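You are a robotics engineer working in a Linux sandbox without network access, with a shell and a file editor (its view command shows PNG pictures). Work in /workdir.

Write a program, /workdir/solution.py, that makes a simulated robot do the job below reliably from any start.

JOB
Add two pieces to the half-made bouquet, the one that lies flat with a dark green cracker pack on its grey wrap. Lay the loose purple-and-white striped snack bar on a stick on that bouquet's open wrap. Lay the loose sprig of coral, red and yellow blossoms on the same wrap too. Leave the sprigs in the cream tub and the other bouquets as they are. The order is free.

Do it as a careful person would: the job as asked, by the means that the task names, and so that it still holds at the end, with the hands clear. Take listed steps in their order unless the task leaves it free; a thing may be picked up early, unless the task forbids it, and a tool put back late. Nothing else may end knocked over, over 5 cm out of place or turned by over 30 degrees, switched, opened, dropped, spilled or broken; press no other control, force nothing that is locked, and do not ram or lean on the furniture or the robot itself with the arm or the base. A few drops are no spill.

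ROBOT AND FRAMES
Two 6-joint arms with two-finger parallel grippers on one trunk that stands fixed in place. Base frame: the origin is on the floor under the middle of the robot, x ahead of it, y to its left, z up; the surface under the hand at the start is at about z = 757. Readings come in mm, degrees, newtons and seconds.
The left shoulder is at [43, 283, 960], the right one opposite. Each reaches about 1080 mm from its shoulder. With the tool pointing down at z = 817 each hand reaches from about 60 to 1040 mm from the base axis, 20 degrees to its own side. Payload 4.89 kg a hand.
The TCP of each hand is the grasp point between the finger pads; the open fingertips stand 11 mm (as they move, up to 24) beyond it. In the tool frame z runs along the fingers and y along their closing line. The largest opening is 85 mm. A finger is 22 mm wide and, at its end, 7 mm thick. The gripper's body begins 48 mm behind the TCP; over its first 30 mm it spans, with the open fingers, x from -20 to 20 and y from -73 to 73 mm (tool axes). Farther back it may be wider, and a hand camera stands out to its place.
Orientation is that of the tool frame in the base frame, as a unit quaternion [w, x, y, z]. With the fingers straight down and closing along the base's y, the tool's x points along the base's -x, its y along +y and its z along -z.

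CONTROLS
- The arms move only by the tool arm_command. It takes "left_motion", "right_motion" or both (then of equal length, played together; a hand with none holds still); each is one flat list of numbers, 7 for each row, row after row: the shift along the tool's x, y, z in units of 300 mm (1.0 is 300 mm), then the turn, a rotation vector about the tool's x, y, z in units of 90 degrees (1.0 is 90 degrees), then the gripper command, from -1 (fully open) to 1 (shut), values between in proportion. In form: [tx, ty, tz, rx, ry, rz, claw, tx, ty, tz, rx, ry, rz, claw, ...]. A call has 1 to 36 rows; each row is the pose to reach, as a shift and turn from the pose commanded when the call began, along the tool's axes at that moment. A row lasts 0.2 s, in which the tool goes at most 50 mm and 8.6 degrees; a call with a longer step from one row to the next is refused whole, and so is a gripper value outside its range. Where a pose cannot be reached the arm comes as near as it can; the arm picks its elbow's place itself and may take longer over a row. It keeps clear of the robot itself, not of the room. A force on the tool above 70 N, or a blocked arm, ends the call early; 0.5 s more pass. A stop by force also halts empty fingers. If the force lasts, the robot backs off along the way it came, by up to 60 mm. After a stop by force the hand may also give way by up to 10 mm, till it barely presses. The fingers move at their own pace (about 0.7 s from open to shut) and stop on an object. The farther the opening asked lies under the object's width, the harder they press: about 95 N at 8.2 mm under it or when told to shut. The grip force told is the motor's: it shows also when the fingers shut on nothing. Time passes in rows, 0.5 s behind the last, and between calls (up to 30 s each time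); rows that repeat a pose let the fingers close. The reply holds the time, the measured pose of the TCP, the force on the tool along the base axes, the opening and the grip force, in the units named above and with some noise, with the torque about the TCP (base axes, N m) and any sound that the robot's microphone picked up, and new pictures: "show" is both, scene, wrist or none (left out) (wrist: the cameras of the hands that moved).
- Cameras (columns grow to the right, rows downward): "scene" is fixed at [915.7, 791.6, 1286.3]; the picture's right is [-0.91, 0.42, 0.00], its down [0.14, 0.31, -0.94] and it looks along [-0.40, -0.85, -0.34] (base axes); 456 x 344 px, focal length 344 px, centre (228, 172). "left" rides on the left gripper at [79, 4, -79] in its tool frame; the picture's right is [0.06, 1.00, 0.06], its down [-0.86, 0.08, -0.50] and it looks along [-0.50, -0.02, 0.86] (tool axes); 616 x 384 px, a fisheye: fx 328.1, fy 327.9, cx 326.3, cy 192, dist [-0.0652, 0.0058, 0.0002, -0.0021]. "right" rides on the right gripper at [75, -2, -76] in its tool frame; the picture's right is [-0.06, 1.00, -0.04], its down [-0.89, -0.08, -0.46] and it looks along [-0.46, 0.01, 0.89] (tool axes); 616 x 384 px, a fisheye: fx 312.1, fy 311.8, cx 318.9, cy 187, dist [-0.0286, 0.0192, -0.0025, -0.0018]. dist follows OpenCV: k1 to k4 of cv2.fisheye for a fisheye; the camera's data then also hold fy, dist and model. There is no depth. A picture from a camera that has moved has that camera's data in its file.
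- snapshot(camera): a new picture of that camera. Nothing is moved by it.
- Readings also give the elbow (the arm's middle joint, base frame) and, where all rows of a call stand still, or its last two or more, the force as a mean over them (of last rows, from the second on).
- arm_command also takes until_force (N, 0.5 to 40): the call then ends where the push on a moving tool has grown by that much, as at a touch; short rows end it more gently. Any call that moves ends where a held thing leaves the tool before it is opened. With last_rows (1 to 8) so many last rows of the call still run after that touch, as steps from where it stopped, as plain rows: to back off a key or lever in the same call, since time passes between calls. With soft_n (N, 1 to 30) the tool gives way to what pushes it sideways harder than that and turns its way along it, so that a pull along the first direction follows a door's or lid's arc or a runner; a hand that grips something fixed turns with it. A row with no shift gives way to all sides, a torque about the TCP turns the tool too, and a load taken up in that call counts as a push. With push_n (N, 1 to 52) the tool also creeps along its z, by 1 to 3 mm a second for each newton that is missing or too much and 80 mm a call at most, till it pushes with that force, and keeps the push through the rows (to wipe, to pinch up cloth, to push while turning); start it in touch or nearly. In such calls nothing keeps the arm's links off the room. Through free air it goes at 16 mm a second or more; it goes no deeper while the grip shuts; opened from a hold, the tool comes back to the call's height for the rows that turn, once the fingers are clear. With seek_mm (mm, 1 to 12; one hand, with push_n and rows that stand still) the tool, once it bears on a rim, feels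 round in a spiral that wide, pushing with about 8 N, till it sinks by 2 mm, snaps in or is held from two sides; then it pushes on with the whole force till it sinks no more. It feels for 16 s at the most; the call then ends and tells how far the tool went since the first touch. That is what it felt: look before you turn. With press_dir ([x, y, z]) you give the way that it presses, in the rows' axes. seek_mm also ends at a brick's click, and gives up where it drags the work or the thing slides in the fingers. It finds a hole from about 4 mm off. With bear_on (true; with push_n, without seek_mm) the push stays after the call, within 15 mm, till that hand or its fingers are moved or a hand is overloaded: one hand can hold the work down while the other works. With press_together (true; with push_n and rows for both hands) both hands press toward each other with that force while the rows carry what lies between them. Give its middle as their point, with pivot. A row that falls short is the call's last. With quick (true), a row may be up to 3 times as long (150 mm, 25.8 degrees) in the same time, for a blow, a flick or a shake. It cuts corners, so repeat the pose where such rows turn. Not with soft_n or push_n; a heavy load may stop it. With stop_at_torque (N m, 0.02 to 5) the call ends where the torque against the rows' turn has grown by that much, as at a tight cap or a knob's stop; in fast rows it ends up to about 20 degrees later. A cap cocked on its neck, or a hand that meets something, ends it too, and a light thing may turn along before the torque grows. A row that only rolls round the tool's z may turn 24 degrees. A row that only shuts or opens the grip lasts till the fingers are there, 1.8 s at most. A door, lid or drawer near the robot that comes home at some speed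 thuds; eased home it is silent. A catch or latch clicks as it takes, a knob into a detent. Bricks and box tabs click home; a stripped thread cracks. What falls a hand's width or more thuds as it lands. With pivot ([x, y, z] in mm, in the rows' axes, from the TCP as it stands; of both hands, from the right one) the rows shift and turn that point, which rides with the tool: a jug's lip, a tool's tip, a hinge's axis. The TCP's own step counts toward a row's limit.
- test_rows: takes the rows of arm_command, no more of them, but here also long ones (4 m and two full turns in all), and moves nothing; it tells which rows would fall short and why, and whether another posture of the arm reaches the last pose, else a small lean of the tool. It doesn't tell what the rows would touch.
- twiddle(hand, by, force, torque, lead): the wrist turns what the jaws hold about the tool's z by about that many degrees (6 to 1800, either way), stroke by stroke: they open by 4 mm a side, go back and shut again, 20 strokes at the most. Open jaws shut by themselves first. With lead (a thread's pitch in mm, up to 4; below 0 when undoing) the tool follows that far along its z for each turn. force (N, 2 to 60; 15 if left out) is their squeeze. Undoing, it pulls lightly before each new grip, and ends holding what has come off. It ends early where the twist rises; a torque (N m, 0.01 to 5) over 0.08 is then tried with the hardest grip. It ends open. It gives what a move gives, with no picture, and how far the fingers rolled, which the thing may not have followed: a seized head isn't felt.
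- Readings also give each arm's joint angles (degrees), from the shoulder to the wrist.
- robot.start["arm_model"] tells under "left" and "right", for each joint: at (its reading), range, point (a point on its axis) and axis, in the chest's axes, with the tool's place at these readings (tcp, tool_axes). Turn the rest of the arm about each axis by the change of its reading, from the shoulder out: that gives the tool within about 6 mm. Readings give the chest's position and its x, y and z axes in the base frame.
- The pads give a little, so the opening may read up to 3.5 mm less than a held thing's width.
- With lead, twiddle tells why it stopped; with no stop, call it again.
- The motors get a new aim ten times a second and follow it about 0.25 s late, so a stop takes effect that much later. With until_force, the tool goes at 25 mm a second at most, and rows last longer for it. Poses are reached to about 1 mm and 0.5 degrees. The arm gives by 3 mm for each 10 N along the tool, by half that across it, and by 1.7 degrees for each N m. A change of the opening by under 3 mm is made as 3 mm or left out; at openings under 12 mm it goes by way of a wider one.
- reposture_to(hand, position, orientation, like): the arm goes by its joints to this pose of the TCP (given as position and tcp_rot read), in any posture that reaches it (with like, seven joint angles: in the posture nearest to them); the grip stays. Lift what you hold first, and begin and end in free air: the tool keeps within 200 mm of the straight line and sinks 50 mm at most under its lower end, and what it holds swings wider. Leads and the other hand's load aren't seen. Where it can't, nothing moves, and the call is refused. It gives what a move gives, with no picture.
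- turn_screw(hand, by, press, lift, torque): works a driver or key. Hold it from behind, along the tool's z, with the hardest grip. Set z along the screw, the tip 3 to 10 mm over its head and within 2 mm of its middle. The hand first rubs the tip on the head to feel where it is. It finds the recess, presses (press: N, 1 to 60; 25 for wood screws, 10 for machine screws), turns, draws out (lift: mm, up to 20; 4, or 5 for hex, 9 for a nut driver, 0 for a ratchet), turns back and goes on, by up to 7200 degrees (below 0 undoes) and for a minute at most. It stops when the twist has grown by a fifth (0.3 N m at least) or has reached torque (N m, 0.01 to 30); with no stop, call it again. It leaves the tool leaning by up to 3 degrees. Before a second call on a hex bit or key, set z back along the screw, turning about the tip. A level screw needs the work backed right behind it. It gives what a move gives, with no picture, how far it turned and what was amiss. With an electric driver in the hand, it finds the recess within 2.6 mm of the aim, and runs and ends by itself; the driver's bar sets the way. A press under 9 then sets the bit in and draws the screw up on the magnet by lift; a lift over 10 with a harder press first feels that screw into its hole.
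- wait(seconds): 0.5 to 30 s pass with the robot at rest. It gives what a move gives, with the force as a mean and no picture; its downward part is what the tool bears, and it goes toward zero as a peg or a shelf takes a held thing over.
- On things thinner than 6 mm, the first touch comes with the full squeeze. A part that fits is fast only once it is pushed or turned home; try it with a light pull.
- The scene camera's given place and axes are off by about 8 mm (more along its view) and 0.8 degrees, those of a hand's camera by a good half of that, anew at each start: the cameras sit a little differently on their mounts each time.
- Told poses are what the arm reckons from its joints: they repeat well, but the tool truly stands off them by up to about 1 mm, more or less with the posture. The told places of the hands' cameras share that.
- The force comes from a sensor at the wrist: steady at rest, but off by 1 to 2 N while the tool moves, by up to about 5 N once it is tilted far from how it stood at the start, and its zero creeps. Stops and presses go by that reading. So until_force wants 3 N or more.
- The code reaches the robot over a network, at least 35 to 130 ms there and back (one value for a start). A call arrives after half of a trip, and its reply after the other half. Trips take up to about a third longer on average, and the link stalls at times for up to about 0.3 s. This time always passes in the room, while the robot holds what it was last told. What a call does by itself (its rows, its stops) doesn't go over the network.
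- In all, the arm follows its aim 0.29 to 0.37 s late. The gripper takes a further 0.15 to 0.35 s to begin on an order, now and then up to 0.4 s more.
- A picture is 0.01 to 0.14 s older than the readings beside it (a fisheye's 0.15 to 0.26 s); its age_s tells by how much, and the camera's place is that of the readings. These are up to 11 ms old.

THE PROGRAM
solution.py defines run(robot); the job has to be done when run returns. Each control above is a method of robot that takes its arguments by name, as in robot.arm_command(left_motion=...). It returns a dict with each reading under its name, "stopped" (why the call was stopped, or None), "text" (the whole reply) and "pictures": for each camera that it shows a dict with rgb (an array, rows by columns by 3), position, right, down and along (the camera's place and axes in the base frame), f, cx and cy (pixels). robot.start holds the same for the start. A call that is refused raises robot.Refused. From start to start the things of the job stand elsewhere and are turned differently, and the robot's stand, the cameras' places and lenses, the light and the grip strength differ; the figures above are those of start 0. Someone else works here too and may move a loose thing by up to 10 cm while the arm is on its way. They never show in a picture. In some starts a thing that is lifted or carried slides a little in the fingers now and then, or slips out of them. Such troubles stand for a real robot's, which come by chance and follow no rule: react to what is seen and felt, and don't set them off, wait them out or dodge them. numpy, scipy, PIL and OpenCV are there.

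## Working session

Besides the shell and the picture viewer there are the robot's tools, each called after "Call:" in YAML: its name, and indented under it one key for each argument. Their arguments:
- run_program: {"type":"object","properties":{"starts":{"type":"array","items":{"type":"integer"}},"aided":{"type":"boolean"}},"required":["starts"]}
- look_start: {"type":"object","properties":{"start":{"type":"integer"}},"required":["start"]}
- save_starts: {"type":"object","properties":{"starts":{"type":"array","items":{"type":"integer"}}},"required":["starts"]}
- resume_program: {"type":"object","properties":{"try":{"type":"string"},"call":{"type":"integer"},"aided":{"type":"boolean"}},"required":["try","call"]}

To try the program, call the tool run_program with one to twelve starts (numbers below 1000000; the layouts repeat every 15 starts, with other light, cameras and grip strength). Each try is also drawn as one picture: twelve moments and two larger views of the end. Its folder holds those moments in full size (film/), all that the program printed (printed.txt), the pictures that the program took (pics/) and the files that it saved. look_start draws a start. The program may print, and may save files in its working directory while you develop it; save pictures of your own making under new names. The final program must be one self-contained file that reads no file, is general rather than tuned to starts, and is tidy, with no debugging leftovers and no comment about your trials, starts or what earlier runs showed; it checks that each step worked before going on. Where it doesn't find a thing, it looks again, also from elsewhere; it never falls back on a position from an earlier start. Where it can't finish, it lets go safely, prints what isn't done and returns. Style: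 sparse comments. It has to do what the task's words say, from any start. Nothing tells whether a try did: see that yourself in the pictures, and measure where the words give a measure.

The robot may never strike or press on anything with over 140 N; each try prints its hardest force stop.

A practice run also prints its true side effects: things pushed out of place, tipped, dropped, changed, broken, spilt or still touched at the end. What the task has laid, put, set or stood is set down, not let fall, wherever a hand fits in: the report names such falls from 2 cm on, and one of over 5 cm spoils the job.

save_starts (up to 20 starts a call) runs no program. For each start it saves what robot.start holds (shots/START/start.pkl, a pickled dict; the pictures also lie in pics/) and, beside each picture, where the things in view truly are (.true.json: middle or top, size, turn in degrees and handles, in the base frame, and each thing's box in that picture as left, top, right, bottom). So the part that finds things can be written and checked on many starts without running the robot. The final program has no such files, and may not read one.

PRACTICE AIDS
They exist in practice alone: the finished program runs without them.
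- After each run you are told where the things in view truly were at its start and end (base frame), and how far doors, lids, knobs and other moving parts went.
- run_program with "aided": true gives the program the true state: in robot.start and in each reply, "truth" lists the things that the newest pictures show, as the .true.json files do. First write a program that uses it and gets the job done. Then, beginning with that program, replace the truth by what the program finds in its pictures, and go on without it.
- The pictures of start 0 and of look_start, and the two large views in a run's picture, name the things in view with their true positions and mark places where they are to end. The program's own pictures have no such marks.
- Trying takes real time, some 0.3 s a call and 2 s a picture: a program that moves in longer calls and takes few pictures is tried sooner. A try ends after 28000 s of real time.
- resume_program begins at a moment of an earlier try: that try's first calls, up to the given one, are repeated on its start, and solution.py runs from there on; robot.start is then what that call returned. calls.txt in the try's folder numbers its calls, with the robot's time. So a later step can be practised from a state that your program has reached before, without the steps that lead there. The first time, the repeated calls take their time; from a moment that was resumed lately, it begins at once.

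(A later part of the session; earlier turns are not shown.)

```bash
cd /workdir && ls && wc -l src/*.py && cat src/a_head.py src/b_eye.py
```

```text
dev
m_right.png
m_scene.png
pics
runs
shots
solution.py
src
start0
summ.py
t.png
   68 src/a_head.py
  106 src/b_eye.py
  248 src/c_find.py
  221 src/d_arm.py
  472 src/e_job.py
 1115 total
"""Lay the loose snack bar and the loose blossom sprig on the half-made bouquet.

Lengths are in mm and angles in degrees, in the base frame unless noted.
"""
from collections import namedtuple
from itertools import chain, combinations, product, takewhile

import cv2
import numpy as np
from scipy.ndimage import maximum_filter1d
from scipy.optimize import least_squares, minimize
from scipy.signal import fftconvolve
from scipy.spatial import ConvexHull
from scipy.spatial.transform import Rotation

# x, y: the grip point; z: the lowest corner of the shut fingers.
# The fingers lean towards the heading, with the camera on their upper side.
Pose = namedtuple("Pose", "x y z heading lean")


class GiveUp(Exception):
    pass


class Seen(namedtuple("Seen", "xy angle scale score pattern")):
    """Where a thing lies; `outer` and `inner` lead out of and into its own frame."""

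    def outer(self, points):
        return self.xy + self.scale * np.asarray(points) @ frame(self.angle)

    def inner(self, points):
        return (np.asarray(points) - self.xy) @ frame(self.angle).T / self.scale


def unit(angle):
    return np.array([np.cos(np.radians(angle)), np.sin(np.radians(angle))])


def frame(angle):
    """Rows are the forward and the leftward axis of a level frame."""
    return np.array([unit(angle), unit(angle + 90)])


def bearing(vector):
    return float(np.degrees(np.arctan2(vector[1], vector[0])))


def signed(angle, period=360):
    return (angle + period / 2) % period - period / 2


def box(back, front, right, left):
    return [(back, right), (front, right), (front, left), (back, left)]


def depth_in(outline, points):
    """How far the points lie inside the outline's convex hull, negative outside."""
    edges = ConvexHull(outline).equations
    return -(np.asarray(points) @ edges[:, :2].T + edges[:, 2]).max(-1)


def grid(centre, z, radius, cell):
    """Points of a level square; columns run along x and rows along y."""
    steps = cell * np.arange(-(radius // cell), radius // cell + 1)
    x, y = np.meshgrid(centre[0] + steps, centre[1] + steps)
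    return np.dstack([x, y, np.full(x.shape, z)])


# ---------------------------------------------------------------- camera

TABLE_RANGE = (600.0, 860.0)
SOFTNESS = 2.2


def tones(rgb):
    """Log brightness, red over green and green over blue."""
    red, green, blue = np.moveaxis(np.log(np.float32(rgb) + 12), -1, 0)
    return np.stack([(red + green + blue) / 3, red - green, green - blue], -1)


class View:
    """A hand camera's picture. `mount` is the camera's shift and turn off its told place."""

    def __init__(self, picture, position, axes, gap, mount, table_z):
        self.picture, self.axes, self.mount = picture, axes, mount
        blur = SOFTNESS * picture["f"] / (self.origin[2] - table_z)
        self.tones = cv2.GaussianBlur(tones(picture["rgb"]), (0, 0), blur)
        self.clear = np.ones(self.tones.shape[:2], np.uint8)
        for side in (-1, 1):
            finger = product((-13, 13), (gap / 2 - 3, gap / 2 + 12), (-25, 25 - tip_rise(gap, 0)))
            links = product((-20, 20), (gap / 2 - 12, gap / 2 + 36), (-45, -24))
            for corners in (finger, links):
                self.hide(position + np.array(list(corners)) * (1, side, 1) @ axes.T)

    def hide(self, corners):
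        outline = cv2.convexHull(np.int32(self.project(corners)))
        cv2.fillConvexPoly(self.clear, outline, 0)

    @property
    def origin(self):
        return self.picture["position"] + self.axes @ self.mount[:3]

    def project(self, points):
        lens = self.picture
        told = np.array([lens["right"], lens["down"], lens["along"]]).T
        turn = Rotation.from_rotvec(self.mount[3:], degrees=True).as_matrix()
        local = (points - self.origin) @ (self.axes @ turn @ self.axes.T @ told)
        aside = np.hypot(local[..., 0], local[..., 1]) + 1e-9
        angle = np.minimum(np.arctan2(aside, local[..., 2]), 1.4)
        bent = angle * np.polyval([*lens["dist"][::-1], 1], angle ** 2)
        flat = local[..., :2] * (bent / aside)[..., None]
        return np.float32(flat * (lens["f"], lens["fy"]) + (lens["cx"], lens["cy"]))

    def sample(self, points):
        """The tones at a 2D array of points, and which of the points are in sight."""
        pixels = self.project(points)
        return (cv2.remap(self.tones, pixels, None, cv2.INTER_LINEAR,
                          borderMode=cv2.BORDER_REPLICATE),
                cv2.remap(self.clear, pixels, None, cv2.INTER_NEAREST) > 0)

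    def patch(self, seen, along, aside, z):
        """Samples a level grid in a thing's own frame."""
        places = seen.outer(np.dstack(np.meshgrid(along, aside)))
        return self.sample(np.insert(places, 2, z, axis=-1))

    def features(self):
        """Rays, in tool axes, to striking spots of the picture, and their descriptors."""
        points = grid(self.origin, self.origin[2] - 300, 440, 1)
        grey = cv2.cvtColor(self.picture["rgb"], cv2.COLOR_RGB2GRAY)
        grey = cv2.normalize(cv2.GaussianBlur(grey, (0, 0), 0.8), None, 0, 255, cv2.NORM_MINMAX)
        grey = cv2.remap(grey, self.project(points), None, cv2.INTER_LINEAR)
        mask = cv2.erode(np.uint8(self.sample(points)[1]), np.ones((13, 13), np.uint8))
        spots, looks = cv2.SIFT_create(contrastThreshold=0.02).detectAndCompute(grey, mask)
        rays = np.array([points[0, 0] + (*spot.pt, 0) - self.origin for spot in spots])
        return rays / np.linalg.norm(rays, axis=1, keepdims=True) @ self.axes, looks


def calibrate(views):
    """The camera's mount error and the table's height, from spots that several views share."""
    pairs = []
    for one, other in combinations([(view, *view.features()) for view in views], 2):
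        (view_a, rays_a, looks_a), (view_b, rays_b, looks_b) = one, other
        for best, second in cv2.BFMatcher().knnMatch(looks_a, looks_b, k=2):
            if best.distance < 0.7 * second.distance:
                pairs.append(((rays_a[best.queryIdx], rays_b[best.trainIdx]),
                              (view_a.axes, view_b.axes), (view_a.origin, view_b.origin)))
    if len(pairs) < 30:
        raise GiveUp("the pictures show too little of the table")
    rays, axes, origins = map(np.array, zip(*pairs))

    def meet(mount):
        turn = Rotation.from_rotvec(mount[3:], degrees=True).as_matrix()
        ray_a, ray_b = np.einsum("nkij,nkj->kni", axes, rays @ turn.T)
        from_a, from_b = np.swapaxes(origins + axes @ mount[:3], 0, 1)
        across = np.cross(ray_a, ray_b)
        across /= np.linalg.norm(across, axis=1, keepdims=True)
        far_a, far_b, miss = np.linalg.solve(np.stack([ray_a, -ray_b, across], -1),
                                             (from_b - from_a)[..., None])[..., 0].T
        return from_a[:, 2] + far_a * ray_a[:, 2], 600 * miss / np.hypot(far_a, far_b)

    def misfit(mount):
        return np.concatenate([meet(mount)[1], mount[:3] / 5, mount[3:] / 0.5])

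    mount = np.zeros(6)
    for slack in (6, 1):
        mount = least_squares(misfit, mount, loss="cauchy", f_scale=slack).x
    heights, misses = meet(mount)
    heights = heights[(abs(misses) < 2) & (heights > TABLE_RANGE[0]) & (heights < TABLE_RANGE[1])]
    if len(heights) < 10:
        raise GiveUp("the table's height was not found")
    level = abs(heights[:, None] - heights) < 3
    return mount, float(np.median(heights[level[level.sum(1).argmax()]]))
```

```bash
cd /workdir && cat src/c_find.py
```

```text
# --------------------------------------------------------- finding things

WOOD, MAT, WRAP, BLUSH = (92, 82, 76), (112, 96, 114), (172, 156, 150), (220, 197, 184)
PAPER, PURPLE, LEAF = (203, 212, 203), (150, 118, 142), (92, 130, 50)
CORAL, PEACH, RED, YELLOW = (215, 115, 95), (225, 140, 112), (200, 48, 45), (200, 170, 50)
STICK_CONTRAST, STRIPE_CONTRAST = 0.07, 0.035
GROUND_RANGE = (-0.8, -0.3, -0.2), (0.25, 0.05, 0.05)

# z: the height of the top; tone: how the camera sees its wood; scale: the size of things.
Table = namedtuple("Table", "z tone scale")


class Pattern:
    """A thing's look from above, painted from patches of (outline, height, colour).

    A patch of WOOD stands for any dark ground. `cast` weighs a shift of all its tones alike.
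    """

    def __init__(self, patches, cell=4, brightness=1.0, cast=0.3, in_sight=0.55, stiffness=2):
        self.cell, self.cast, self.in_sight, self.stiffness = cell, cast, in_sight, stiffness
        self.weights = np.float32([brightness, 1.3, 1.0])
        self.radius = int(max(np.hypot(*np.transpose(patch[0])).max() for patch in patches)) + 1
        canvas = np.zeros((2 * self.radius + 1, 2 * self.radius + 1, 6), np.float32)
        for outline, height, rgb in patches:
            mask = np.zeros(canvas.shape[:2], np.uint8)
            cv2.fillPoly(mask, [np.int32(np.round(outline)) + self.radius], 1)
            canvas[mask > 0] = (*(tones(rgb) - tones(WOOD)), rgb == WOOD, height, 1)
        rows, columns = np.multiply(np.nonzero(canvas[::cell // 2, ::cell // 2, 5]), cell // 2)
        soft = cv2.GaussianBlur(canvas, (0, 0), SOFTNESS)[rows, columns]
        soft /= soft[:, 5:]
        self.points = np.column_stack([columns, rows]) - self.radius
        self.tones, self.heights = self.weights * soft[:, :3], soft[:, 4]
        self.leeway = [soft[:, 3:4] * self.weights * limit for limit in GROUND_RANGE]

    def likeness(self, painted, mean, square, cross):
        """1 for a perfect match, from the moments of the tones that were seen."""
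        offset = ((mean - painted.mean(0)) ** 2).sum(-1)
        spread = square - (mean ** 2).sum(-1) + painted.var(0).sum()
        return (2 * cross - self.cast * offset) / spread

    def score(self, view, table, seen):
        points = np.column_stack([seen.outer(self.points), table.z + table.scale * self.heights])
        found, clear = view.sample(points[None])
        if clear.mean() < self.in_sight:
            return -1.0
        found = self.weights * (found - table.tone)
        found -= np.clip(found - self.tones, *self.leeway)
        found, painted = found[clear], self.tones[clear[0]]
        cross = (found * (painted - painted.mean(0))).sum(1).mean()
        likeness = self.likeness(painted, found.mean(0), (found ** 2).sum(1).mean(), cross)
        stretch = np.log(seen.scale / table.scale)
        return likeness - 0.2 * (1 - clear.mean()) - self.stiffness * stretch ** 2

    def guesses(self, view, table, centre, radius, allowed):
        reach = int(self.radius * table.scale / self.cell) + 1
        points = grid(centre, table.z + self.heights.mean(), radius + reach * self.cell, self.cell)
        found, clear = view.sample(points)
        found = np.where(clear[..., None], self.weights * (found - table.tone), self.tones.mean(0))
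        layers = np.dstack([found, (found ** 2).sum(-1), found])
        paint = np.column_stack([np.ones((len(self.tones), 4)), self.tones - self.tones.mean(0)])
        angles, scores = np.arange(0, 360, 12), []
        for angle in angles:
            cells = np.int32(np.round(reach - self.points @ frame(angle) * table.scale / self.cell))
            kernel = np.zeros((2 * reach + 1, 2 * reach + 1, 7), np.float32)
            np.add.at(kernel, (cells[:, 1], cells[:, 0]), paint / len(paint))
            sums = fftconvolve(layers, kernel, "same", axes=(0, 1))
            scores.append(self.likeness(self.tones, sums[..., :3], sums[..., 3],
                                        sums[..., 4:].sum(-1)))
        places = points[..., :2]
        wanted = (np.linalg.norm(places - centre, axis=-1) <= radius) & allowed(places)
        best = np.where(wanted, np.max(scores, 0), -1)
        for _ in range(3):
            row, column = np.unravel_index(best.argmax(), best.shape)
            if best[row, column] < 0.2:
                return
            angle = angles[np.argmax([score[row, column] for score in scores])]
            yield Seen(places[row, column], angle, table.scale, 0, self)
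            best[np.linalg.norm(places - places[row, column], axis=-1) < 25] = -1

    def refine(self, view, table, guess):
        def moved(change):
            return guess._replace(xy=guess.xy + change[:2], angle=guess.angle + change[2],
                                  scale=guess.scale * np.exp(change[3] / 100))

        simplex = np.vstack([np.zeros(4), 4 * np.eye(4)])
        fit = minimize(lambda change: -self.score(view, table, moved(change)), simplex[0],
                       method="Nelder-Mead",
                       options={"initial_simplex": simplex, "xatol": 0.3, "fatol": 0.002})
        return moved(fit.x)._replace(score=-fit.fun)

    def match(self, view, table, centre, radius, allowed=lambda places: True, last=None):
        """The fits round the centre, and the one that follows from where it was last seen."""
        guesses = list(self.guesses(view, table, centre, radius, allowed))
        if last and last.pattern is self:
            guesses.append(last)
        fits = [self.refine(view, table, guess) for guess in guesses]
        return [fit for fit in fits if allowed(fit.xy)]


def best_of(fits, least):
    return max((fit for fit in fits if fit.score >= least), key=lambda fit: fit.score, default=None)


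def disc(x, y, radius):
    return [(x, y) + radius * unit(angle) for angle in range(0, 360, 30)]


def sprig_pattern(*spots):
    return Pattern([(disc(x, y, radius), 17, rgb) for x, y, radius, rgb in spots],
                   brightness=0.0, in_sight=0.33, stiffness=4)


BAR_OUTLINE, BAR_SEAM = box(-53, 53, -19, 19), (-44, 0)
BAR_FRONT = Pattern([(box(-58, 58, -24, 24), 9, WOOD), (BAR_OUTLINE, 9, PAPER),
                     (box(-15, 15, -18, 18), 12, PURPLE)], brightness=0.33, stiffness=6)
# Only the print and the stick, which show on pale ground too.
BAR_BACK = Pattern([
    (box(-46, 46, -13, 13), 9, (204, 198, 196)), (box(-37, 40, -13, -2), 9, (198, 186, 187)),
    (box(0, 41, 4, 13), 9, (202, 200, 190)), (box(-33, -21, 5, 13), 9, (158, 154, 145)),
    (box(34, 39, 5, 13), 9, (138, 131, 125)), (box(-46, 10, 0, 2), 11, (178, 152, 113)),
], brightness=0.35, cast=0.03, stiffness=6)
SPRIG_FRONT = sprig_pattern(
    (5, 0, 56, WOOD), (6, -15, 11, LEAF), (-14, -25, 8, LEAF), (-30, -19, 7, LEAF),
    (31, 0, 19, CORAL), (47, -4, 7, YELLOW), (24, 25, 9, YELLOW), (0, 23, 8, YELLOW),
    (-27, 22, 9, RED), (13, 17, 8, RED), (-5, 8, 7, RED))
SPRIG_BACK = sprig_pattern(
    (5, 0, 56, WOOD), (1, 11, 7, LEAF), (12, 18, 7, LEAF), (-10, 25, 7, LEAF), (-28, 19, 7, LEAF),
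    (26, -2, 15, PEACH), (44, -7, 11, PEACH), (48, 3, 5, YELLOW), (23, -22, 10, YELLOW),
    (-1, -21, 8, YELLOW), (-24, -21, 8, RED), (-5, -7, 5, RED), (10, -18, 4, RED))

WRAP_OUTLINE = [(-107, 68), (25, 78), (48, 99), (147, 90), (80, -17), (65, -106), (-22, -104),
                (-105, -28)]
HANDLE_OUTLINE = [(-135, -80), (-75, -20), (-42, -60), (-101, -118)]
# The tub and the upright bouquets beside it, in the same frame.
TUB_BESIDE = (-112, 184)
NEIGHBOUR_OUTLINES = [[(68, -105), (105, -35), (200, 50), (400, 50), (400, -200), (110, -200)],
                      [(-55, -250), (-30, -170), (400, -150), (400, -600), (-55, -600)]]
BOUQUET = Pattern([
    ([(-122, 10), (-122, 82), (20, 90), (20, 10)], 4, MAT),
    (WRAP_OUTLINE, 5, WRAP),
    ([(-60, -58), (-30, -54), (80, -17), (65, -106), (-22, -104)], 11, BLUSH),
    (HANDLE_OUTLINE, 30, BLUSH),
    ([(-100, -47), (-91, -43), (-58, -80), (-66, -88), (-88, -80)], 35, (135, 60, 135)),
    ([(-40, 42), (67, 54), (74, -17), (-36, -27)], 11, (60, 85, 58)),
    ([(-30, 38), (4, 41), (8, -16), (-26, -20)], 14, (220, 208, 188)),
    ([(13, 30), (35, 33), (36, 44), (54, 45), (59, -10), (40, -13), (38, -6), (16, -5)], 14,
     (195, 175, 125)),
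], cell=6, in_sight=0.3)

CASE_OUTLINE, TUB_OUTLINE = box(-82, 82, -51, 51), box(-124, 124, -92, 92)
CASE = Pattern([(box(-92, 92, -61, 61), 67, WOOD), (CASE_OUTLINE, 67, (232, 226, 215)),
                (box(-71, 71, -40, 41), 67, (136, 122, 114)),
                (box(-47, 49, -9, 23), 72, (235, 120, 70)),
                (box(-38, 40, -9, 13), 67, (136, 122, 114))], cell=6)
TUB = Pattern([(box(-145, 145, -112, 80), 94, MAT), (TUB_OUTLINE, 94, (232, 225, 180)),
               (box(-116, 116, -84, 84), 94, (180, 170, 115)),
               (disc(0, -20, 58), 45, (95, 135, 52))], cell=8, in_sight=0.75)


def stick_evidence(view, table, bar, front):
    """From 0 to 1: how much of a straight tan line runs back from `front` in the bar's frame."""
    found, clear = view.patch(bar, range(-156, front, 3), range(-22, 23), table.z + 6)
    tan = cv2.blur(found[..., 1] + found[..., 2], (3, 1))
    ridge = np.clip((tan[6:-6] - np.maximum(tan[:-12], tan[12:])) / STICK_CONTRAST, 0, 1)
    ridge[:, ~clear[14:-14].all(0)] = 0.5
    ends = np.transpose(list(product(range(len(ridge)), repeat=2)))
    lines = np.int32(np.linspace(*ends, ridge.shape[1]).T + 0.5)
    return ridge[lines, np.arange(ridge.shape[1])].mean(1).max()


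def stripe_evidence(view, table, bar):
    """From 0 to 1: how clearly green stripes cross the ends of the packet that are in sight."""
    swings = []
    for end in (range(-46, -19), range(20, 47)):
        found, clear = view.patch(bar, end, range(-12, 13, 3), table.z + 10)
        red = found[..., 1].mean(0)
        bend = red[5:-5] - (red[:-10] + red[10:]) / 2
        if clear.mean() > 0.7:
            swings.append(min(bend.max(), -bend.min()))
    return np.clip(np.mean(swings or 0) / STRIPE_CONTRAST, 0, 1)


# Where along a piece and how askew the jaws may take it, best first, and the gaps they close to.
Hold = namedtuple("Hold", "places skews gaps")


class Piece:
    """`widths` is the range of gaps at which it is well held; it is let go at `release_height`."""

    def __init__(self):
        self.seen, self.laid, self.tried = None, False, []


class Bar(Piece):
    """Its frame lies in the middle of the packet and points away from the stick."""
    name = "snack bar"
    outline = [*product((54, 0, -54), (20, -20)), *product(range(-164, -54, 27), (0,))]
    core = [(20, 0), (-45, 0)]
    height, widths, open_gap, snug_gap, release_height = 22, (34, 45), 60, 51, 20

    @staticmethod
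    def fits(view, table, *region):
        for fit in BAR_FRONT.match(view, table, *region):
            ways = [fit, fit._replace(angle=fit.angle + 180)]
            sticks = [stick_evidence(view, table, way, -60) for way in ways]
            score = fit.score + 0.6 * max(sticks) + 0.2 * stripe_evidence(view, table, fit) - 0.58
            yield ways[np.argmax(sticks)]._replace(score=score)
        for fit in BAR_BACK.match(view, table, *region):
            yield fit._replace(score=fit.score + 0.25 * stick_evidence(view, table, fit, 6) - 0.23)

    @staticmethod
    def hold(head_first):
        return Hold((0, 14, -14, 26, -26), (0, -12, 12), [35.5])

    @staticmethod
    def spots(head_first):
        """Where it may come to lie in the bouquet's frame, best first."""
        if head_first:
            return [(ahead, 17) for ahead in range(28, 3, -4)]
        return [(ahead, 8) for ahead in range(-8, -41, -4)]


class Sprig(Piece):
    """Its frame points from the stem to the coral blossom."""
    name = "blossom sprig"
    outline = [(54, 0), (30, 33), (-15, 38), (-60, 20), (-60, -20), (-15, -38), (30, -33)]
    core = [(0, 0), (20, 0)]
    height, widths, open_gap, snug_gap, release_height = 34, (12, 50), 85, 76, 16
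    neck = 24

    @staticmethod
    def fits(view, table, *region):
        return SPRIG_FRONT.match(view, table, *region) + SPRIG_BACK.match(view, table, *region)

    def hold(self, head_first):
        """Face up it is taken by its middle, face down by the coral blossom."""
        if self.seen.pattern is SPRIG_FRONT:
            return Hold((8, 22, -6), (0, -12, 12), (42, 38, 34, 30))
        gaps = (45, 41, 37, 33, 29, 25, 21)
        if head_first:
            return Hold((32, 28, 36), (12, 0, 24), gaps)
        return Hold((25, 21, 29), (6, 0, 12), gaps)

    @staticmethod
    def spots(head_first):
        return [((-2 if head_first else 2) - short, -40) for short in range(0, 61, 4)]
```

```bash
cd /workdir && cat src/d_arm.py src/e_job.py
```

```text
# ------------------------------------------------------------------ arms

FULL_GAP = 85.0
TOUCH_FORCE, GRIP_FORCE = 4.0, 20.0
GIVE = 0.25  # mm for each newton
ROW_STEP, ROW_TURN = 45.0, 8.0
HAND_LENGTH, WRIST_LINK, WRIST_OFFSET = 242.0, 100.0, 134.0
MIN_STRETCH, MAX_STRETCH, SHOULDER_ROOM = 215.0, 811.0, 275.0
ROLL_MARGIN = 10.0
TURNING_SPOT = (450.0, 20.0)


def tool_axes(pose):
    turn = Rotation.from_euler("ZYX", [pose.heading, -pose.lean, 180], degrees=True)
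    return turn.as_matrix()


def tcp_offset(heading, lean):
    cos, sin = unit(lean)
    return np.append(-12 * sin * unit(heading), 24 * cos + 11 * sin)


def tcp(pose):
    return np.array(pose[:3]) + tcp_offset(pose.heading, pose.lean)


def wrist_at(pose):
    return tcp(pose) - HAND_LENGTH * tool_axes(pose)[:, 2]


def apart(one, other):
    """The shift and the turn between two poses."""
    return (np.linalg.norm(tcp(one) - tcp(other)),
            np.hypot(signed(one.heading - other.heading), one.lean - other.lean))


def tip_rise(gap, lean):
    """How much higher the fingertips stand at this opening than when shut."""
    return (57 - np.sqrt(57 ** 2 - (gap / 2 - 5.5) ** 2)) * unit(lean)[0]


def hand_points(pose, gap):
    """Outer corners of the fingers, the gripper's body and the camera."""
    half = np.array([(-11, gap / 2 + 8, 24), (11, gap / 2 + 8, 20), (-20, gap / 2 + 26, -25),
                     (20, gap / 2 + 26, -25), (-20, gap / 4 + 52, -50), (-42, 42, -85),
                     (-45, 42, -140), (-45, 42, -200), (105, 30, -75)])
    return tcp(pose) + np.vstack([half, half * (1, -1, 1)]) @ tool_axes(pose).T


class Arm:
    def __init__(self, robot, side):
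        self.robot, self.side = robot, side
        self.state = robot.start
        self.asked_gap = FULL_GAP
        self.mount, self.table = np.zeros(6), None
        self.shoulder = np.add(robot.start["chest position"],
                               robot.start["arm_model"][side]["point"][0])

    def mirrored(self, pose):
        """This arm's counterpart of a pose of the right arm."""
        return pose if self.side == "right" else pose._replace(y=-pose.y, heading=-pose.heading)

    @property
    def gap(self):
        return self.state[self.side + "_finger_gap"]

    @property
    def grip_force(self):
        return self.state[self.side + "_finger_force"]

    def measured(self):
        axes = Rotation.from_quat(np.roll(self.state[self.side + "_tcp_rot"], -1)).as_matrix()
        return np.array(self.state[self.side + "_position"], float), axes

    @property
    def pose(self):
        position, axes = self.measured()
        heading = bearing(axes[:, 1]) + 90
        lean = bearing([-axes[2, 2], axes[:2, 2] @ unit(heading)])
        return Pose(*(position - tcp_offset(heading, lean)), heading, lean)

    def plane(self, pose):
        """The bearing of the upright plane in which the arm lies."""
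        wrist = wrist_at(pose) - self.shoulder
        skew = np.degrees(np.arcsin(min(1.0, WRIST_OFFSET / np.hypot(*wrist[:2]))))
        return bearing(wrist) + (skew if self.side == "left" else -skew)

    def wrist_links(self, pose):
        """The wrist, and the two links that lead from it to the forearm."""
        wrist, normal = wrist_at(pose), np.append(unit(self.plane(pose) + 90), 0)
        back = np.cross(normal, tool_axes(pose)[:, 2])
        return (wrist, WRIST_LINK * back / np.linalg.norm(back),
                (self.shoulder - wrist) @ normal * normal)

    def wrist_points(self, pose):
        """The underside of the wrist's housings, which hang low when the hand leans forward."""
        wrist, back, aside = self.wrist_links(pose)
        centres = wrist + back + [back / 2, aside / 2, aside]
        return np.vstack(centres[:, None] + list(product((-35, 35), (-35, 35), (-45,))))

    def slack(self, *poses):
        """How far the poses lie within reach and clear of the other arm; negative if not."""
        stretches = [np.linalg.norm(sum(self.wrist_links(pose)) - self.shoulder) for pose in poses]
        other = self.shoulder[:2] * (1, -1)
        room = min(np.linalg.norm(wrist_at(pose)[:2] - other) for pose in poses)
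        return min(min(stretches) - MIN_STRETCH, MAX_STRETCH - max(stretches), room - SHOULDER_ROOM)

    def roll(self, pose):
        return (pose.heading - self.plane(pose)) % 360

    def unwound(self, pose):
        """The same pose, its heading counted on from the end of the wrist's roll."""
        return pose._replace(heading=self.plane(pose) + self.roll(pose))

    def within_roll(self, pose):
        plane = self.plane(pose)
        roll = np.clip(pose.heading - plane, ROLL_MARGIN, 360 - ROLL_MARGIN)
        return pose._replace(heading=plane + roll)

    def line(self, waypoints, step, turn):
        """Evenly spaced poses on straight lines from the hand through the waypoints."""
        corners = np.array([self.unwound(pose) for pose in (self.pose, *waypoints)])
        for last, goal in zip(corners, corners[1:]):
            change = goal - last
            size = max(np.linalg.norm(change[:3]) / step, np.linalg.norm(change[3:]) / turn)
            yield from map(Pose._make, np.linspace(last, goal, int(size) + 2)[1:])

    def path(self, waypoints, step):
        """One pose for each row of a command."""
        poses = [self.pose]
        latest = poses[0]
        for pose in map(self.within_roll, self.line(waypoints, step / 8, 1)):
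            if np.any(np.greater(apart(pose, poses[-1]), (step, ROW_TURN))):
                poses.append(latest)
            latest = pose
        return poses[1:] + [latest]

    def rows(self, poses):
        position, axes = self.measured()
        rows, last = [], np.zeros(3)
        for pose in poses:
            turn = Rotation.from_matrix(axes.T @ tool_axes(pose)).as_rotvec(degrees=True)
            if np.linalg.norm(last) > 90 and turn @ last < 0:  # past half a turn
                turn *= 1 - 360 / np.linalg.norm(turn)
            rows += [*(axes.T @ (tcp(pose) - position) / 300), *(turn / 90), self.claw()]
            last = turn
        return {self.side + "_motion": [float(value) for value in rows]}

    def claw(self):
        return float(1 - 2 * self.asked_gap / FULL_GAP)

    def can_follow(self, waypoints):
        """Asks the robot about the way, as far as less than a full turn leads."""
        heading = self.unwound(self.pose).heading
        poses = takewhile(lambda pose: abs(pose.heading - heading) < 335,
                          map(self.within_roll, self.line(waypoints, 120, 25)))
        try:
            reply = self.robot.test_rows(**self.rows(poses))
        except self.robot.Refused:
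            return False
        return "every row is in reach" in reply["text"]

    def route(self, *waypoints):
        """The waypoints, if need be after a turn where the arm has room; None if out of reach."""
        spot = waypoints[0]._replace(x=TURNING_SPOT[0], y=TURNING_SPOT[1])
        plane = self.plane(spot._replace(lean=0))
        detour = [spot._replace(heading=plane + np.clip(self.roll(pose), 30, 330))
                  for pose in (self.pose, waypoints[0])]
        return next(filter(self.can_follow, ([*waypoints], [*detour, *waypoints])), None)

    def go(self, *waypoints, step=ROW_STEP, **options):
        """True if the hand came to the last waypoint without a stop."""
        poses = self.path(waypoints, step)
        for first in range(0, max(len(poses) - 1, 1), 35):
            part = poses[first:first + 36]
            self.state = self.robot.arm_command(**self.rows(part), **options)
            if self.state["stopped"] or np.any(np.greater(apart(self.pose, part[-1]), (10, 4))):
                return False
        return True

    def go_to_height(self, z, **options):
        return self.go(self.pose._replace(z=z), **options)

    def rise_to(self, z, **options):
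        return self.pose.z > z - 3 or self.go_to_height(z, **options)

    def feel_down(self, z, step=2.5):
        """True if the hand touched something on its way down to z."""
        self.go_to_height(z, step=step, until_force=TOUCH_FORCE)
        return bool(self.state["stopped"])

    def jaws(self, gap):
        """Closing fingers grow longer, so the hand first rises to keep them off the ground."""
        lean, gap = self.pose.lean, np.clip(gap, 0, FULL_GAP)
        rise = (max(tip_rise(self.asked_gap, lean) - tip_rise(gap, lean), 0)
                + np.clip(GIVE * (abs(self.state[self.side + "_wrist_force"][2]) - 15), 0, 8))
        row = [*map(float, rise * self.measured()[1][2] / 300), 0.0, 0.0, 0.0]
        rows = [*row, self.claw()]
        self.asked_gap = gap
        rows += [*row, self.claw()] * 2
        self.state = self.robot.arm_command(**{self.side + "_motion": rows})

    def holds(self):
        return self.gap > self.asked_gap and self.grip_force > 7

    def squeeze(self, narrowest, force=GRIP_FORCE):
        """Closes step by step until the jaws press gently; True if they hold something."""
        while self.grip_force < force and self.asked_gap > max(narrowest, 16):
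            self.jaws(self.asked_gap - 3.1)
        return self.holds()

    def still_holds(self):
        return self.squeeze(self.asked_gap - 4.5, 0.6 * GRIP_FORCE)

    def look(self):
        table_z = self.table.z if self.table else np.mean(TABLE_RANGE)
        self.state = self.robot.wait(seconds=0.5)
        picture = self.robot.snapshot(camera=self.side)["pictures"][self.side]
        return View(picture, *self.measured(), self.gap, self.mount, table_z)


# --------------------------------------------------------------- the job

PARK = Pose(400, -620, 1280, 180, 0)
SURVEY = [Pose(450, -200, 1075, 180, 25), Pose(450, 220, 1075, 160, 25),
          Pose(600, 0, 1050, 100, 0), Pose(560, -100, 1000, 60, 45), Pose(800, -60, 1020, 40, 30)]

# Heights of the fingertips above the table.
CARRY_HEIGHT, HOVER_HEIGHT, LOOK_HEIGHT = 40, 115, 160
SAG = 16  # room under a held piece, which may slide in the fingers

# The lane that leads past the tub to the wrap, in the bouquet's frame.
LANE_END = (-118, 5)
LANE_SPOTS = [(-330, -30), (-170, -30)]
LANE_ENTRIES = [LANE_END, (-220, -10), (-340, -20), (-340, 10), (-440, -15), (-450, 20),
                (-300, 30), (-380, 50)]

BARE_MIDDLE = box(200, 640, -220, 340)
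MIDDLE_SPOTS = list(product((310, 380, 450, 520), (-110, -40, 30, 100)))

SURE, LIKELY, PLAUSIBLE, FAINT = 0.64, 0.5, 0.42, 0.25
SIGHT, EASY_SLACK = 380, 35

# at: the grip point along the piece; press: where fingertips first set it level, if it needs that.
Grasp = namedtuple("Grasp", "pose head_first at gaps press")


class Job:
    def __init__(self, robot):
        self.arm, self.idle_arm = Arm(robot, "right"), Arm(robot, "left")
        self.bar, self.sprig = self.pieces = Bar(), Sprig()
        self.bouquet = self.taken_from = None
        self.tall_things, self.neighbours, self.carry_height = [], [], CARRY_HEIGHT

    @property
    def table(self):
        return self.arm.table

    def look_from(self, pose):
        route = self.arm.route(pose)
        if route:
            self.arm.go(*route)
        return self.arm.look()

    def look_round(self, scale):
        """Pictures of the whole table, by which the working hand's camera is calibrated."""
        views = [self.look_from(self.arm.mirrored(pose)) for pose in SURVEY]
        self.arm.mount[:], z = calibrate(views)
        wood, clear = views[0].sample(grid((400, 0), z, 130, 4))
        self.arm.table = Table(z, np.median(wood[clear], 0), scale)
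        return views

    @staticmethod
    def park(arm):
        route = arm.route(arm.mirrored(PARK))
        if not (route and arm.go(*route)):
            raise GiveUp(f"the {arm.side} arm could not be moved out of the way")

    def change_hands(self):
        self.arm.rise_to(self.table.z + LOOK_HEIGHT)
        self.park(self.arm)
        self.arm, self.idle_arm = self.idle_arm, self.arm
        if not self.table:
            self.look_round(self.bouquet.scale)

    def survey(self):
        self.park(self.idle_arm)
        views = self.look_round(0.95)
        self.find_bouquet(views[-1])
        self.arm.table = self.table._replace(scale=self.bouquet.scale)
        self.find_tall_things(views)
        for piece in self.pieces:
            self.find(piece, views, SIGHT, SURE)

    def find_tall_things(self, views):
        """If the case or the tub is not seen, pieces are carried high enough to clear both."""
        self.neighbours = [(self.bouquet.outer(outline), 400) for outline in NEIGHBOUR_OUTLINES]
        cases = [fit for view in views
                 for fit in CASE.match(view, self.table, view.origin[:2], SIGHT)]
        over_tub = self.look_from(self.over_bouquet(np.add(TUB_BESIDE, (-70, -20)), 280, 30))
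        beside = self.bouquet._replace(xy=self.bouquet.outer(TUB_BESIDE))
        tubs = [TUB.refine(view, self.table, beside) for view in (*views, over_tub)]
        for fits, outline, height in ((cases, CASE_OUTLINE, 80), (tubs, TUB_OUTLINE, 96)):
            seen = best_of(fits, 0.45)
            if seen:
                self.tall_things.append((seen.outer(outline), height * self.table.scale))
            else:
                self.carry_height = HOVER_HEIGHT

    def find_bouquet(self, view):
        elsewhere = (self.look_from(SURVEY[-1]._replace(x=820, y=y, heading=50))
                     for y in (-200, 40))
        for view in chain([view], elsewhere):
            self.bouquet = best_of(BOUQUET.match(view, self.table, view.origin[:2], SIGHT), 0.52)
            if self.bouquet:
                return
        raise GiveUp("the half-made bouquet was not found")

    def follow_bouquet(self, view):
        """True if the bouquet is seen about where it was; the pieces on it are left out."""
        for piece in self.pieces:
            if piece.seen:
                view.hide(np.insert(piece.seen.outer(piece.outline), 2, self.table.z + 22, axis=1))
        fits = BOUQUET.match(view, self.table, self.bouquet.xy, 120, last=self.bouquet)
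        fits = [fit for fit in fits if abs(signed(fit.angle - self.bouquet.angle)) < 50
                and (fit.score > 0.52 or np.linalg.norm(fit.xy - self.bouquet.xy) < 20)]
        seen = best_of(fits, 0.3)
        if seen:
            self.bouquet = seen._replace(scale=self.table.scale)
        return bool(seen)

    def may_be_loose(self, places):
        """Places in the tub, on the case and among the other bouquets are ruled out."""
        local = self.bouquet.inner(places)
        free = (local[..., 0] < -80) | (self.depth_in_wrap(places) > -40)
        for outline, _ in self.tall_things:
            free &= depth_in(outline, places) < -5
        return free & (local[..., 0] < 130) & (depth_in(HANDLE_OUTLINE, local) < 0)

    def find(self, piece, views, radius, least, centre=None):
        ground = self.table
        if centre is not None:
            ground = ground._replace(z=ground.z + np.clip(self.depth_in_wrap(centre) / 5, 0, 12))
< truncated lines 344-386 >
...        pose = self.over_bouquet((ahead + (at if head_first else -at), left), 10, lean)
            if self.arm.slack(pose, pose._replace(z=pose.z + 60)) > 0 and not self.wrist_lift(pose):
                return rank, pose
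        return None, None

    def lift_needed(self, points, things, margin):
        """How far each set of points has to rise to clear the things by the margin."""
        lifts = np.zeros(points.shape[:-1])
        for outline, height in things:
            near = depth_in(outline, points[..., :2]) > -margin
            lifts = np.maximum(lifts, near * (self.table.z + height + margin - points[..., 2]))
        return lifts.max(-1)

    def wrist_lift(self, pose):
        return self.lift_needed(self.arm.wrist_points(pose), self.tall_things, 8)

    def grasps(self, piece):
        """The ways to take the piece and lay it, each with a cost for being less than ideal."""
        seen, lays = piece.seen, self.arm.side == "right"
        for head_first in (True, False):
            places, skews, gaps = piece.hold(head_first)
            for at, lean in product(places, (30, 36, 42, 48)):
                rank = self.laying_pose(piece, head_first, at, lean)[0] if lays else 0
                if rank is None:
                    continue
                for skew in skews:
                    heading = seen.angle + skew + (0 if head_first else 180)
                    pose, seam = (Pose(*seen.outer(local), self.table.z, heading, lean)
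                                  for local in ((at, 0), BAR_SEAM))
                    press = seam if seen.pattern is BAR_FRONT else None
                    failures = sum(max(apart(pose, tried._replace(lean=lean))) < 8
                                   for tried in piece.tried)
                    yield (Grasp(pose, head_first, at, gaps, press),
                           220 * (lays and not head_first) + 20 * abs(skew - skews[0])
                           + 5 * abs(at - places[0]) + 5 * lean + 12 * rank + 50 * failures ** 2)

    def opening(self, piece):
        """On and by the uneven wrap the fingertips have to come down close beside the piece."""
        if self.depth_in_wrap(piece.seen.xy) > -40:
            return piece.snug_gap * self.table.scale
        return piece.open_gap

    def choose_grasp(self, piece):
        """The best grasp that is in reach and has room, and the route to hover over it."""
        arm, options, gap = self.arm, [], self.opening(piece)
        things = [*self.tall_things, *self.neighbours, (self.bouquet.outer(HANDLE_OUTLINE), 12)]
        least_slack = EASY_SLACK if arm.side == "right" and self.lies_left(piece) else 0
        for grasp, cost in self.grasps(piece):
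            poses = [pose for pose in (grasp.pose, grasp.press) if pose]
            stops = [pose._replace(z=pose.z + up) for up in (HOVER_HEIGHT, -14) for pose in poses]
            roll, slack = arm.roll(grasp.pose), arm.slack(*stops)
            hand = np.vstack([hand_points(pose, gap) for pose in poses])
            blocked = self.lift_needed(hand, things, 4)
            if (slack >= least_slack and blocked < 100 and not any(map(self.wrist_lift, poses))
                    and all(abs(signed(arm.roll(pose))) > ROLL_MARGIN for pose in poses)):
                cost += ((roll / 20) ** 2 + 0.3 * abs(roll - arm.roll(arm.pose))
                         + 4 * max(EASY_SLACK - slack, 0) + 30 * blocked)
                options.append((cost, grasp, stops))
        for _, grasp, stops in sorted(options):
            route = arm.route(*stops)
            if route:
                return grasp, route[:1 - len(stops)]
        return None, None

    def aim(self, piece):
        """Hovers over the piece until a close look agrees with the grasp."""
        self.arm.asked_gap = FULL_GAP
        self.arm.rise_to(self.table.z + HOVER_HEIGHT)
        for looks in range(5):
            grasp, route = self.choose_grasp(piece)
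            if not grasp:
                return None
            shift, turn = apart(self.arm.pose, route[-1])
            if shift < 15 * looks and turn < 14 * looks:
                return grasp
            if not self.arm.go(*route):
                return None
            view = [self.arm.look()]
            if not (self.find(piece, view, 150, SURE, grasp.pose[:2])
                    or self.find(piece, view, 30, PLAUSIBLE, grasp.pose[:2])):
                return None
        return None

    def touch_down(self, pose):
        """Lowers the hand on the spot until it touches; returns the height of what it met."""
        arm = self.arm
        if not arm.go(pose._replace(z=arm.pose.z)):
            return None
        near = self.table.z + 30
        if (arm.pose.z > near + 10 and arm.feel_down(near, 5)) or arm.feel_down(self.table.z - 22):
            return arm.pose.z + tip_rise(arm.gap, pose.lean)
        return None

    def level_bar(self, press):
        """The bar rocks on its stick; two fingertips on its rear seam set it level."""
        self.arm.jaws(19 * self.table.scale)
        self.touch_down(press)
        self.arm.go_to_height(self.arm.pose.z + 22, step=5)

    def straddle(self, piece, pose):
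        """Sets the open jaws down on both sides of the piece; returns the height of the ground."""
        arm, aimed = self.arm, piece.seen
        for corrected in (False, True):
            floor = self.touch_down(pose)
            if floor is None or floor > self.table.z + 30:
                piece.tried.append(pose)
                return None
            arm.go_to_height(arm.pose.z + (2.0 if self.depth_in_wrap(pose[:2]) > -20 else 1.0))
            if not self.find(piece, [arm.look()], 25, FAINT, aimed.xy):
                return None
            ahead, left = aimed.inner(piece.seen.xy)
            if abs(ahead) > 14 or abs(left) > 9:
                return None
            if corrected or floor < self.table.z + 7 or abs(left) < 1.5:
                return floor
            x, y = pose[:2] + aimed.outer((0, left)) - aimed.xy
            pose = pose._replace(x=x, y=y)
            arm.go_to_height(arm.pose.z + 6)

    def grip(self, piece, grasp):
        """True if the piece was taken and lifted."""
        arm = self.arm
        piece.tried.append(grasp.pose)
        if grasp.press:
            self.level_bar(grasp.press)
        arm.jaws(self.opening(piece))
        floor = self.straddle(piece, grasp.pose)
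        if floor is None:
            return False
        self.taken_from = grasp.pose._replace(z=floor)
        for gap in grasp.gaps:
            arm.jaws(gap * self.table.scale)
        narrowest, widest = np.multiply(piece.widths, self.table.scale)
        seated = arm.squeeze(narrowest - 5) and narrowest < arm.gap < widest
        if seated and arm.go_to_height(floor + 25, step=15) and arm.still_holds():
            piece.seen, piece.laid = None, False
            return True
        return False

    def obstacles(self):
        pieces = [(piece.seen.outer(piece.outline), piece.height + 16 * self.on_wrap(piece))
                  for piece in self.pieces if piece.seen]
        return [*self.tall_things, *pieces, (self.bouquet.outer(WRAP_OUTLINE), 34),
                (self.bouquet.outer(HANDLE_OUTLINE), 39)]

    def sweep(self, piece, grasp, poses):
        """The corners of the hand and of the held piece at each of the poses."""
        held = np.subtract(piece.outline, (grasp.at, 0)) * (1 if grasp.head_first else -1)
        shape = np.vstack([hand_points(Pose(0, 0, 0, 0, grasp.pose.lean), self.arm.gap),
                           np.insert(self.table.scale * held, 2, -SAG, axis=1)])
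        poses = np.array(poses)
        turns = Rotation.from_euler("z", -poses[:, 3:4], degrees=True).as_matrix()
        return poses[:, None, :3] + shape @ turns

    def routes(self, entry, *rest):
        """Ways to the entry and on, which do their turning at different places."""
        start, entry = self.arm.unwound(self.arm.pose), self.arm.unwound(entry)
        yield [entry, *rest]
        for x, y in [start[:2], entry[:2], *MIDDLE_SPOTS]:
            before, half, after = (self.arm.within_roll(entry._replace(x=x, y=y, heading=heading))
                                   for heading in np.linspace(start.heading, entry.heading, 3))
            yield [half, entry, *rest]
            yield [before, after, entry, *rest]

    def carry(self, piece, grasp, routes):
        """Takes the roomiest route, as low as the things on the way allow."""
        arm, things, low = self.arm, self.obstacles(), self.table.z + self.carry_height

        def level(poses):
            return [pose._replace(z=low) for pose in poses]

        def crowding(route):
            points = self.sweep(piece, grasp, level(arm.line(route, 25, 8)))
            near = [np.clip(depth_in(outline, points[..., :2]) + 55, 0, 70) / 15
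                    * (points[..., 2] < self.table.z + height)
                    for outline, height in self.tall_things + self.neighbours]
            return np.sum(np.power(near, 4)) + np.sum(1 + self.lift_needed(points, things, 25) / 20)

        route = next(filter(arm.can_follow, sorted(map(level, routes), key=crowding)), None)
        if not route:
            return False
        poses = level(arm.line(route, 15, 5))
        lifts = self.lift_needed(self.sweep(piece, grasp, poses), things, 14)
        lifts = maximum_filter1d(np.maximum(lifts, [self.wrist_lift(pose) for pose in poses]), 9)
        poses = [pose._replace(z=low + lift) for pose, lift in zip(poses, lifts)]
        return arm.rise_to(poses[0].z - 20) and arm.go(*poses) and arm.still_holds()

    def bring(self, piece, grasp):
        """Carries the piece over its spot on the wrap."""
        arm, lean = self.arm, grasp.pose.lean
        end = self.over_bouquet(LANE_END, 0, lean)
        routes = [route for entry in LANE_ENTRIES
                  for route in self.routes(self.over_bouquet(entry, 0, lean), end)]
        if not self.carry(piece, grasp, routes):
            return False
        for height in (0, HOVER_HEIGHT):
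            if not arm.rise_to(self.table.z + height):
                return False
            view = arm.look()
            held = self.sweep(piece, grasp, [arm.pose])[0, -len(piece.outline):]
            view.hide(held + (0, 0, SAG + piece.height))
            if self.follow_bouquet(view):
                break
        spot = self.laying_pose(piece, grasp.head_first, grasp.at, lean)[1]
        return arm.still_holds() and spot and self.carry(piece, grasp, [[spot]])

    def free_spot(self, piece, grasp):
        """The pose in the table's bare middle that leaves the most room round the held piece."""
        def room(pose):
            points = self.sweep(piece, grasp, [pose])[0, -len(piece.outline):, :2]
            nearest = max(depth_in(outline, points).max() for outline, _ in self.obstacles())
            return min(-nearest, depth_in(BARE_MIDDLE, points).min(), self.arm.slack(pose))

        held = self.arm.unwound(grasp.pose)
        return max((self.arm.within_roll(held._replace(x=x, y=y)) for x, y in MIDDLE_SPOTS),
                   key=room)

    def set_down(self, gap, lowest=-8):
        """Lowers what is held to that height, or until it touches, and lets go."""
        arm = self.arm
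        if arm.pose.z < self.table.z + 50 or not arm.feel_down(self.table.z + 40, 5):
            arm.feel_down(self.table.z + lowest)
        for wider in (10, 20, FULL_GAP):  # rising between, so as not to drag the wrap along
            arm.jaws(min(arm.gap + wider, gap))
            arm.go_to_height(arm.pose.z + 6, step=4)
        arm.go_to_height(arm.pose.z + 40, step=15)

    def put_back(self):
        """Frees the hand, leaving what it holds where that was taken."""
        arm = self.arm
        if arm.holds() and apart(arm.pose, self.taken_from)[0] > 12:
            hover = self.taken_from._replace(z=self.table.z + HOVER_HEIGHT + SAG)
            if np.linalg.norm(np.subtract(arm.pose[:2], hover[:2])) > 12 and arm.rise_to(hover.z):
                arm.go(*(arm.route(hover) or [arm.pose]))
            if arm.holds():
                self.set_down(70)
        if arm.asked_gap < 60:
            arm.jaws(60)

    def lay(self, piece, grasp):
        arm, where = self.arm, self.arm.pose[:2]
        may_droop = piece is self.sprig and grasp.head_first and grasp.at < piece.neck
        if may_droop and arm.feel_down(self.table.z + 27):
            # It hangs head down, and will topple forward.
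            ahead, left = self.bouquet.inner(where)
            arm.go_to_height(arm.pose.z + 15, step=10)
            arm.go(self.over_bouquet((min(ahead, -24), left), arm.pose.z - self.table.z,
                                     grasp.pose.lean), step=10)
        self.set_down(piece.open_gap - 8, piece.release_height * self.table.scale)
        piece.laid = True
        self.inspect(piece, where)

    def inspect(self, laid, where):
        """Looks where the pieces on the bouquet have come to rest."""
        self.arm.asked_gap = FULL_GAP
        self.arm.rise_to(self.table.z + HOVER_HEIGHT)
        view = self.look_from(self.over_bouquet((-90, 0), LOOK_HEIGHT, 40))
        for piece in self.pieces:
            if piece is laid or self.on_wrap(piece):
                centre = where if piece is laid else piece.seen.xy
                if not self.find(piece, [view], 110, SURE, centre):
                    self.find(piece, [view], 45, PLAUSIBLE, centre)
        self.follow_bouquet(view)

    def pass_over(self, piece):
        """The left hand sets the piece down within easy reach of the right one."""
        self.change_hands()
        grasp = self.aim(piece)
        if (grasp and self.grip(piece, grasp)
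                and self.carry(piece, grasp, self.routes(self.free_spot(piece, grasp)))):
            self.set_down(piece.open_gap)
        else:
            self.put_back()
        self.search(piece)
        self.change_hands()

    def attempt(self, piece):
        grasp = self.aim(piece)
        if not grasp:
            if self.lies_left(piece):
                self.pass_over(piece)
        elif self.grip(piece, grasp) and self.bring(piece, grasp):
            self.lay(piece, grasp)
        else:
            self.put_back()

    def withdraw(self):
        self.put_back()
        if self.table:
            self.arm.rise_to(self.table.z + LOOK_HEIGHT)
            self.arm.go(*(self.arm.route(self.arm.mirrored(SURVEY[-1])) or [self.arm.pose]))


def run(robot):
    job = Job(robot)
    try:
        job.survey()
        for piece in job.pieces * 3:
            attempts = 0
            while (piece.seen or job.search(piece)) and not job.done(piece) and attempts < 5:
                job.attempt(piece)
                attempts += 1
    except (GiveUp, robot.Refused) as reason:
        print("Stopped:", reason)
    job.withdraw()
    for piece in job.pieces:
        if not job.on_wrap(piece):
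            print(f"Not done: the {piece.name} was not seen on the bouquet's wrap.")
```

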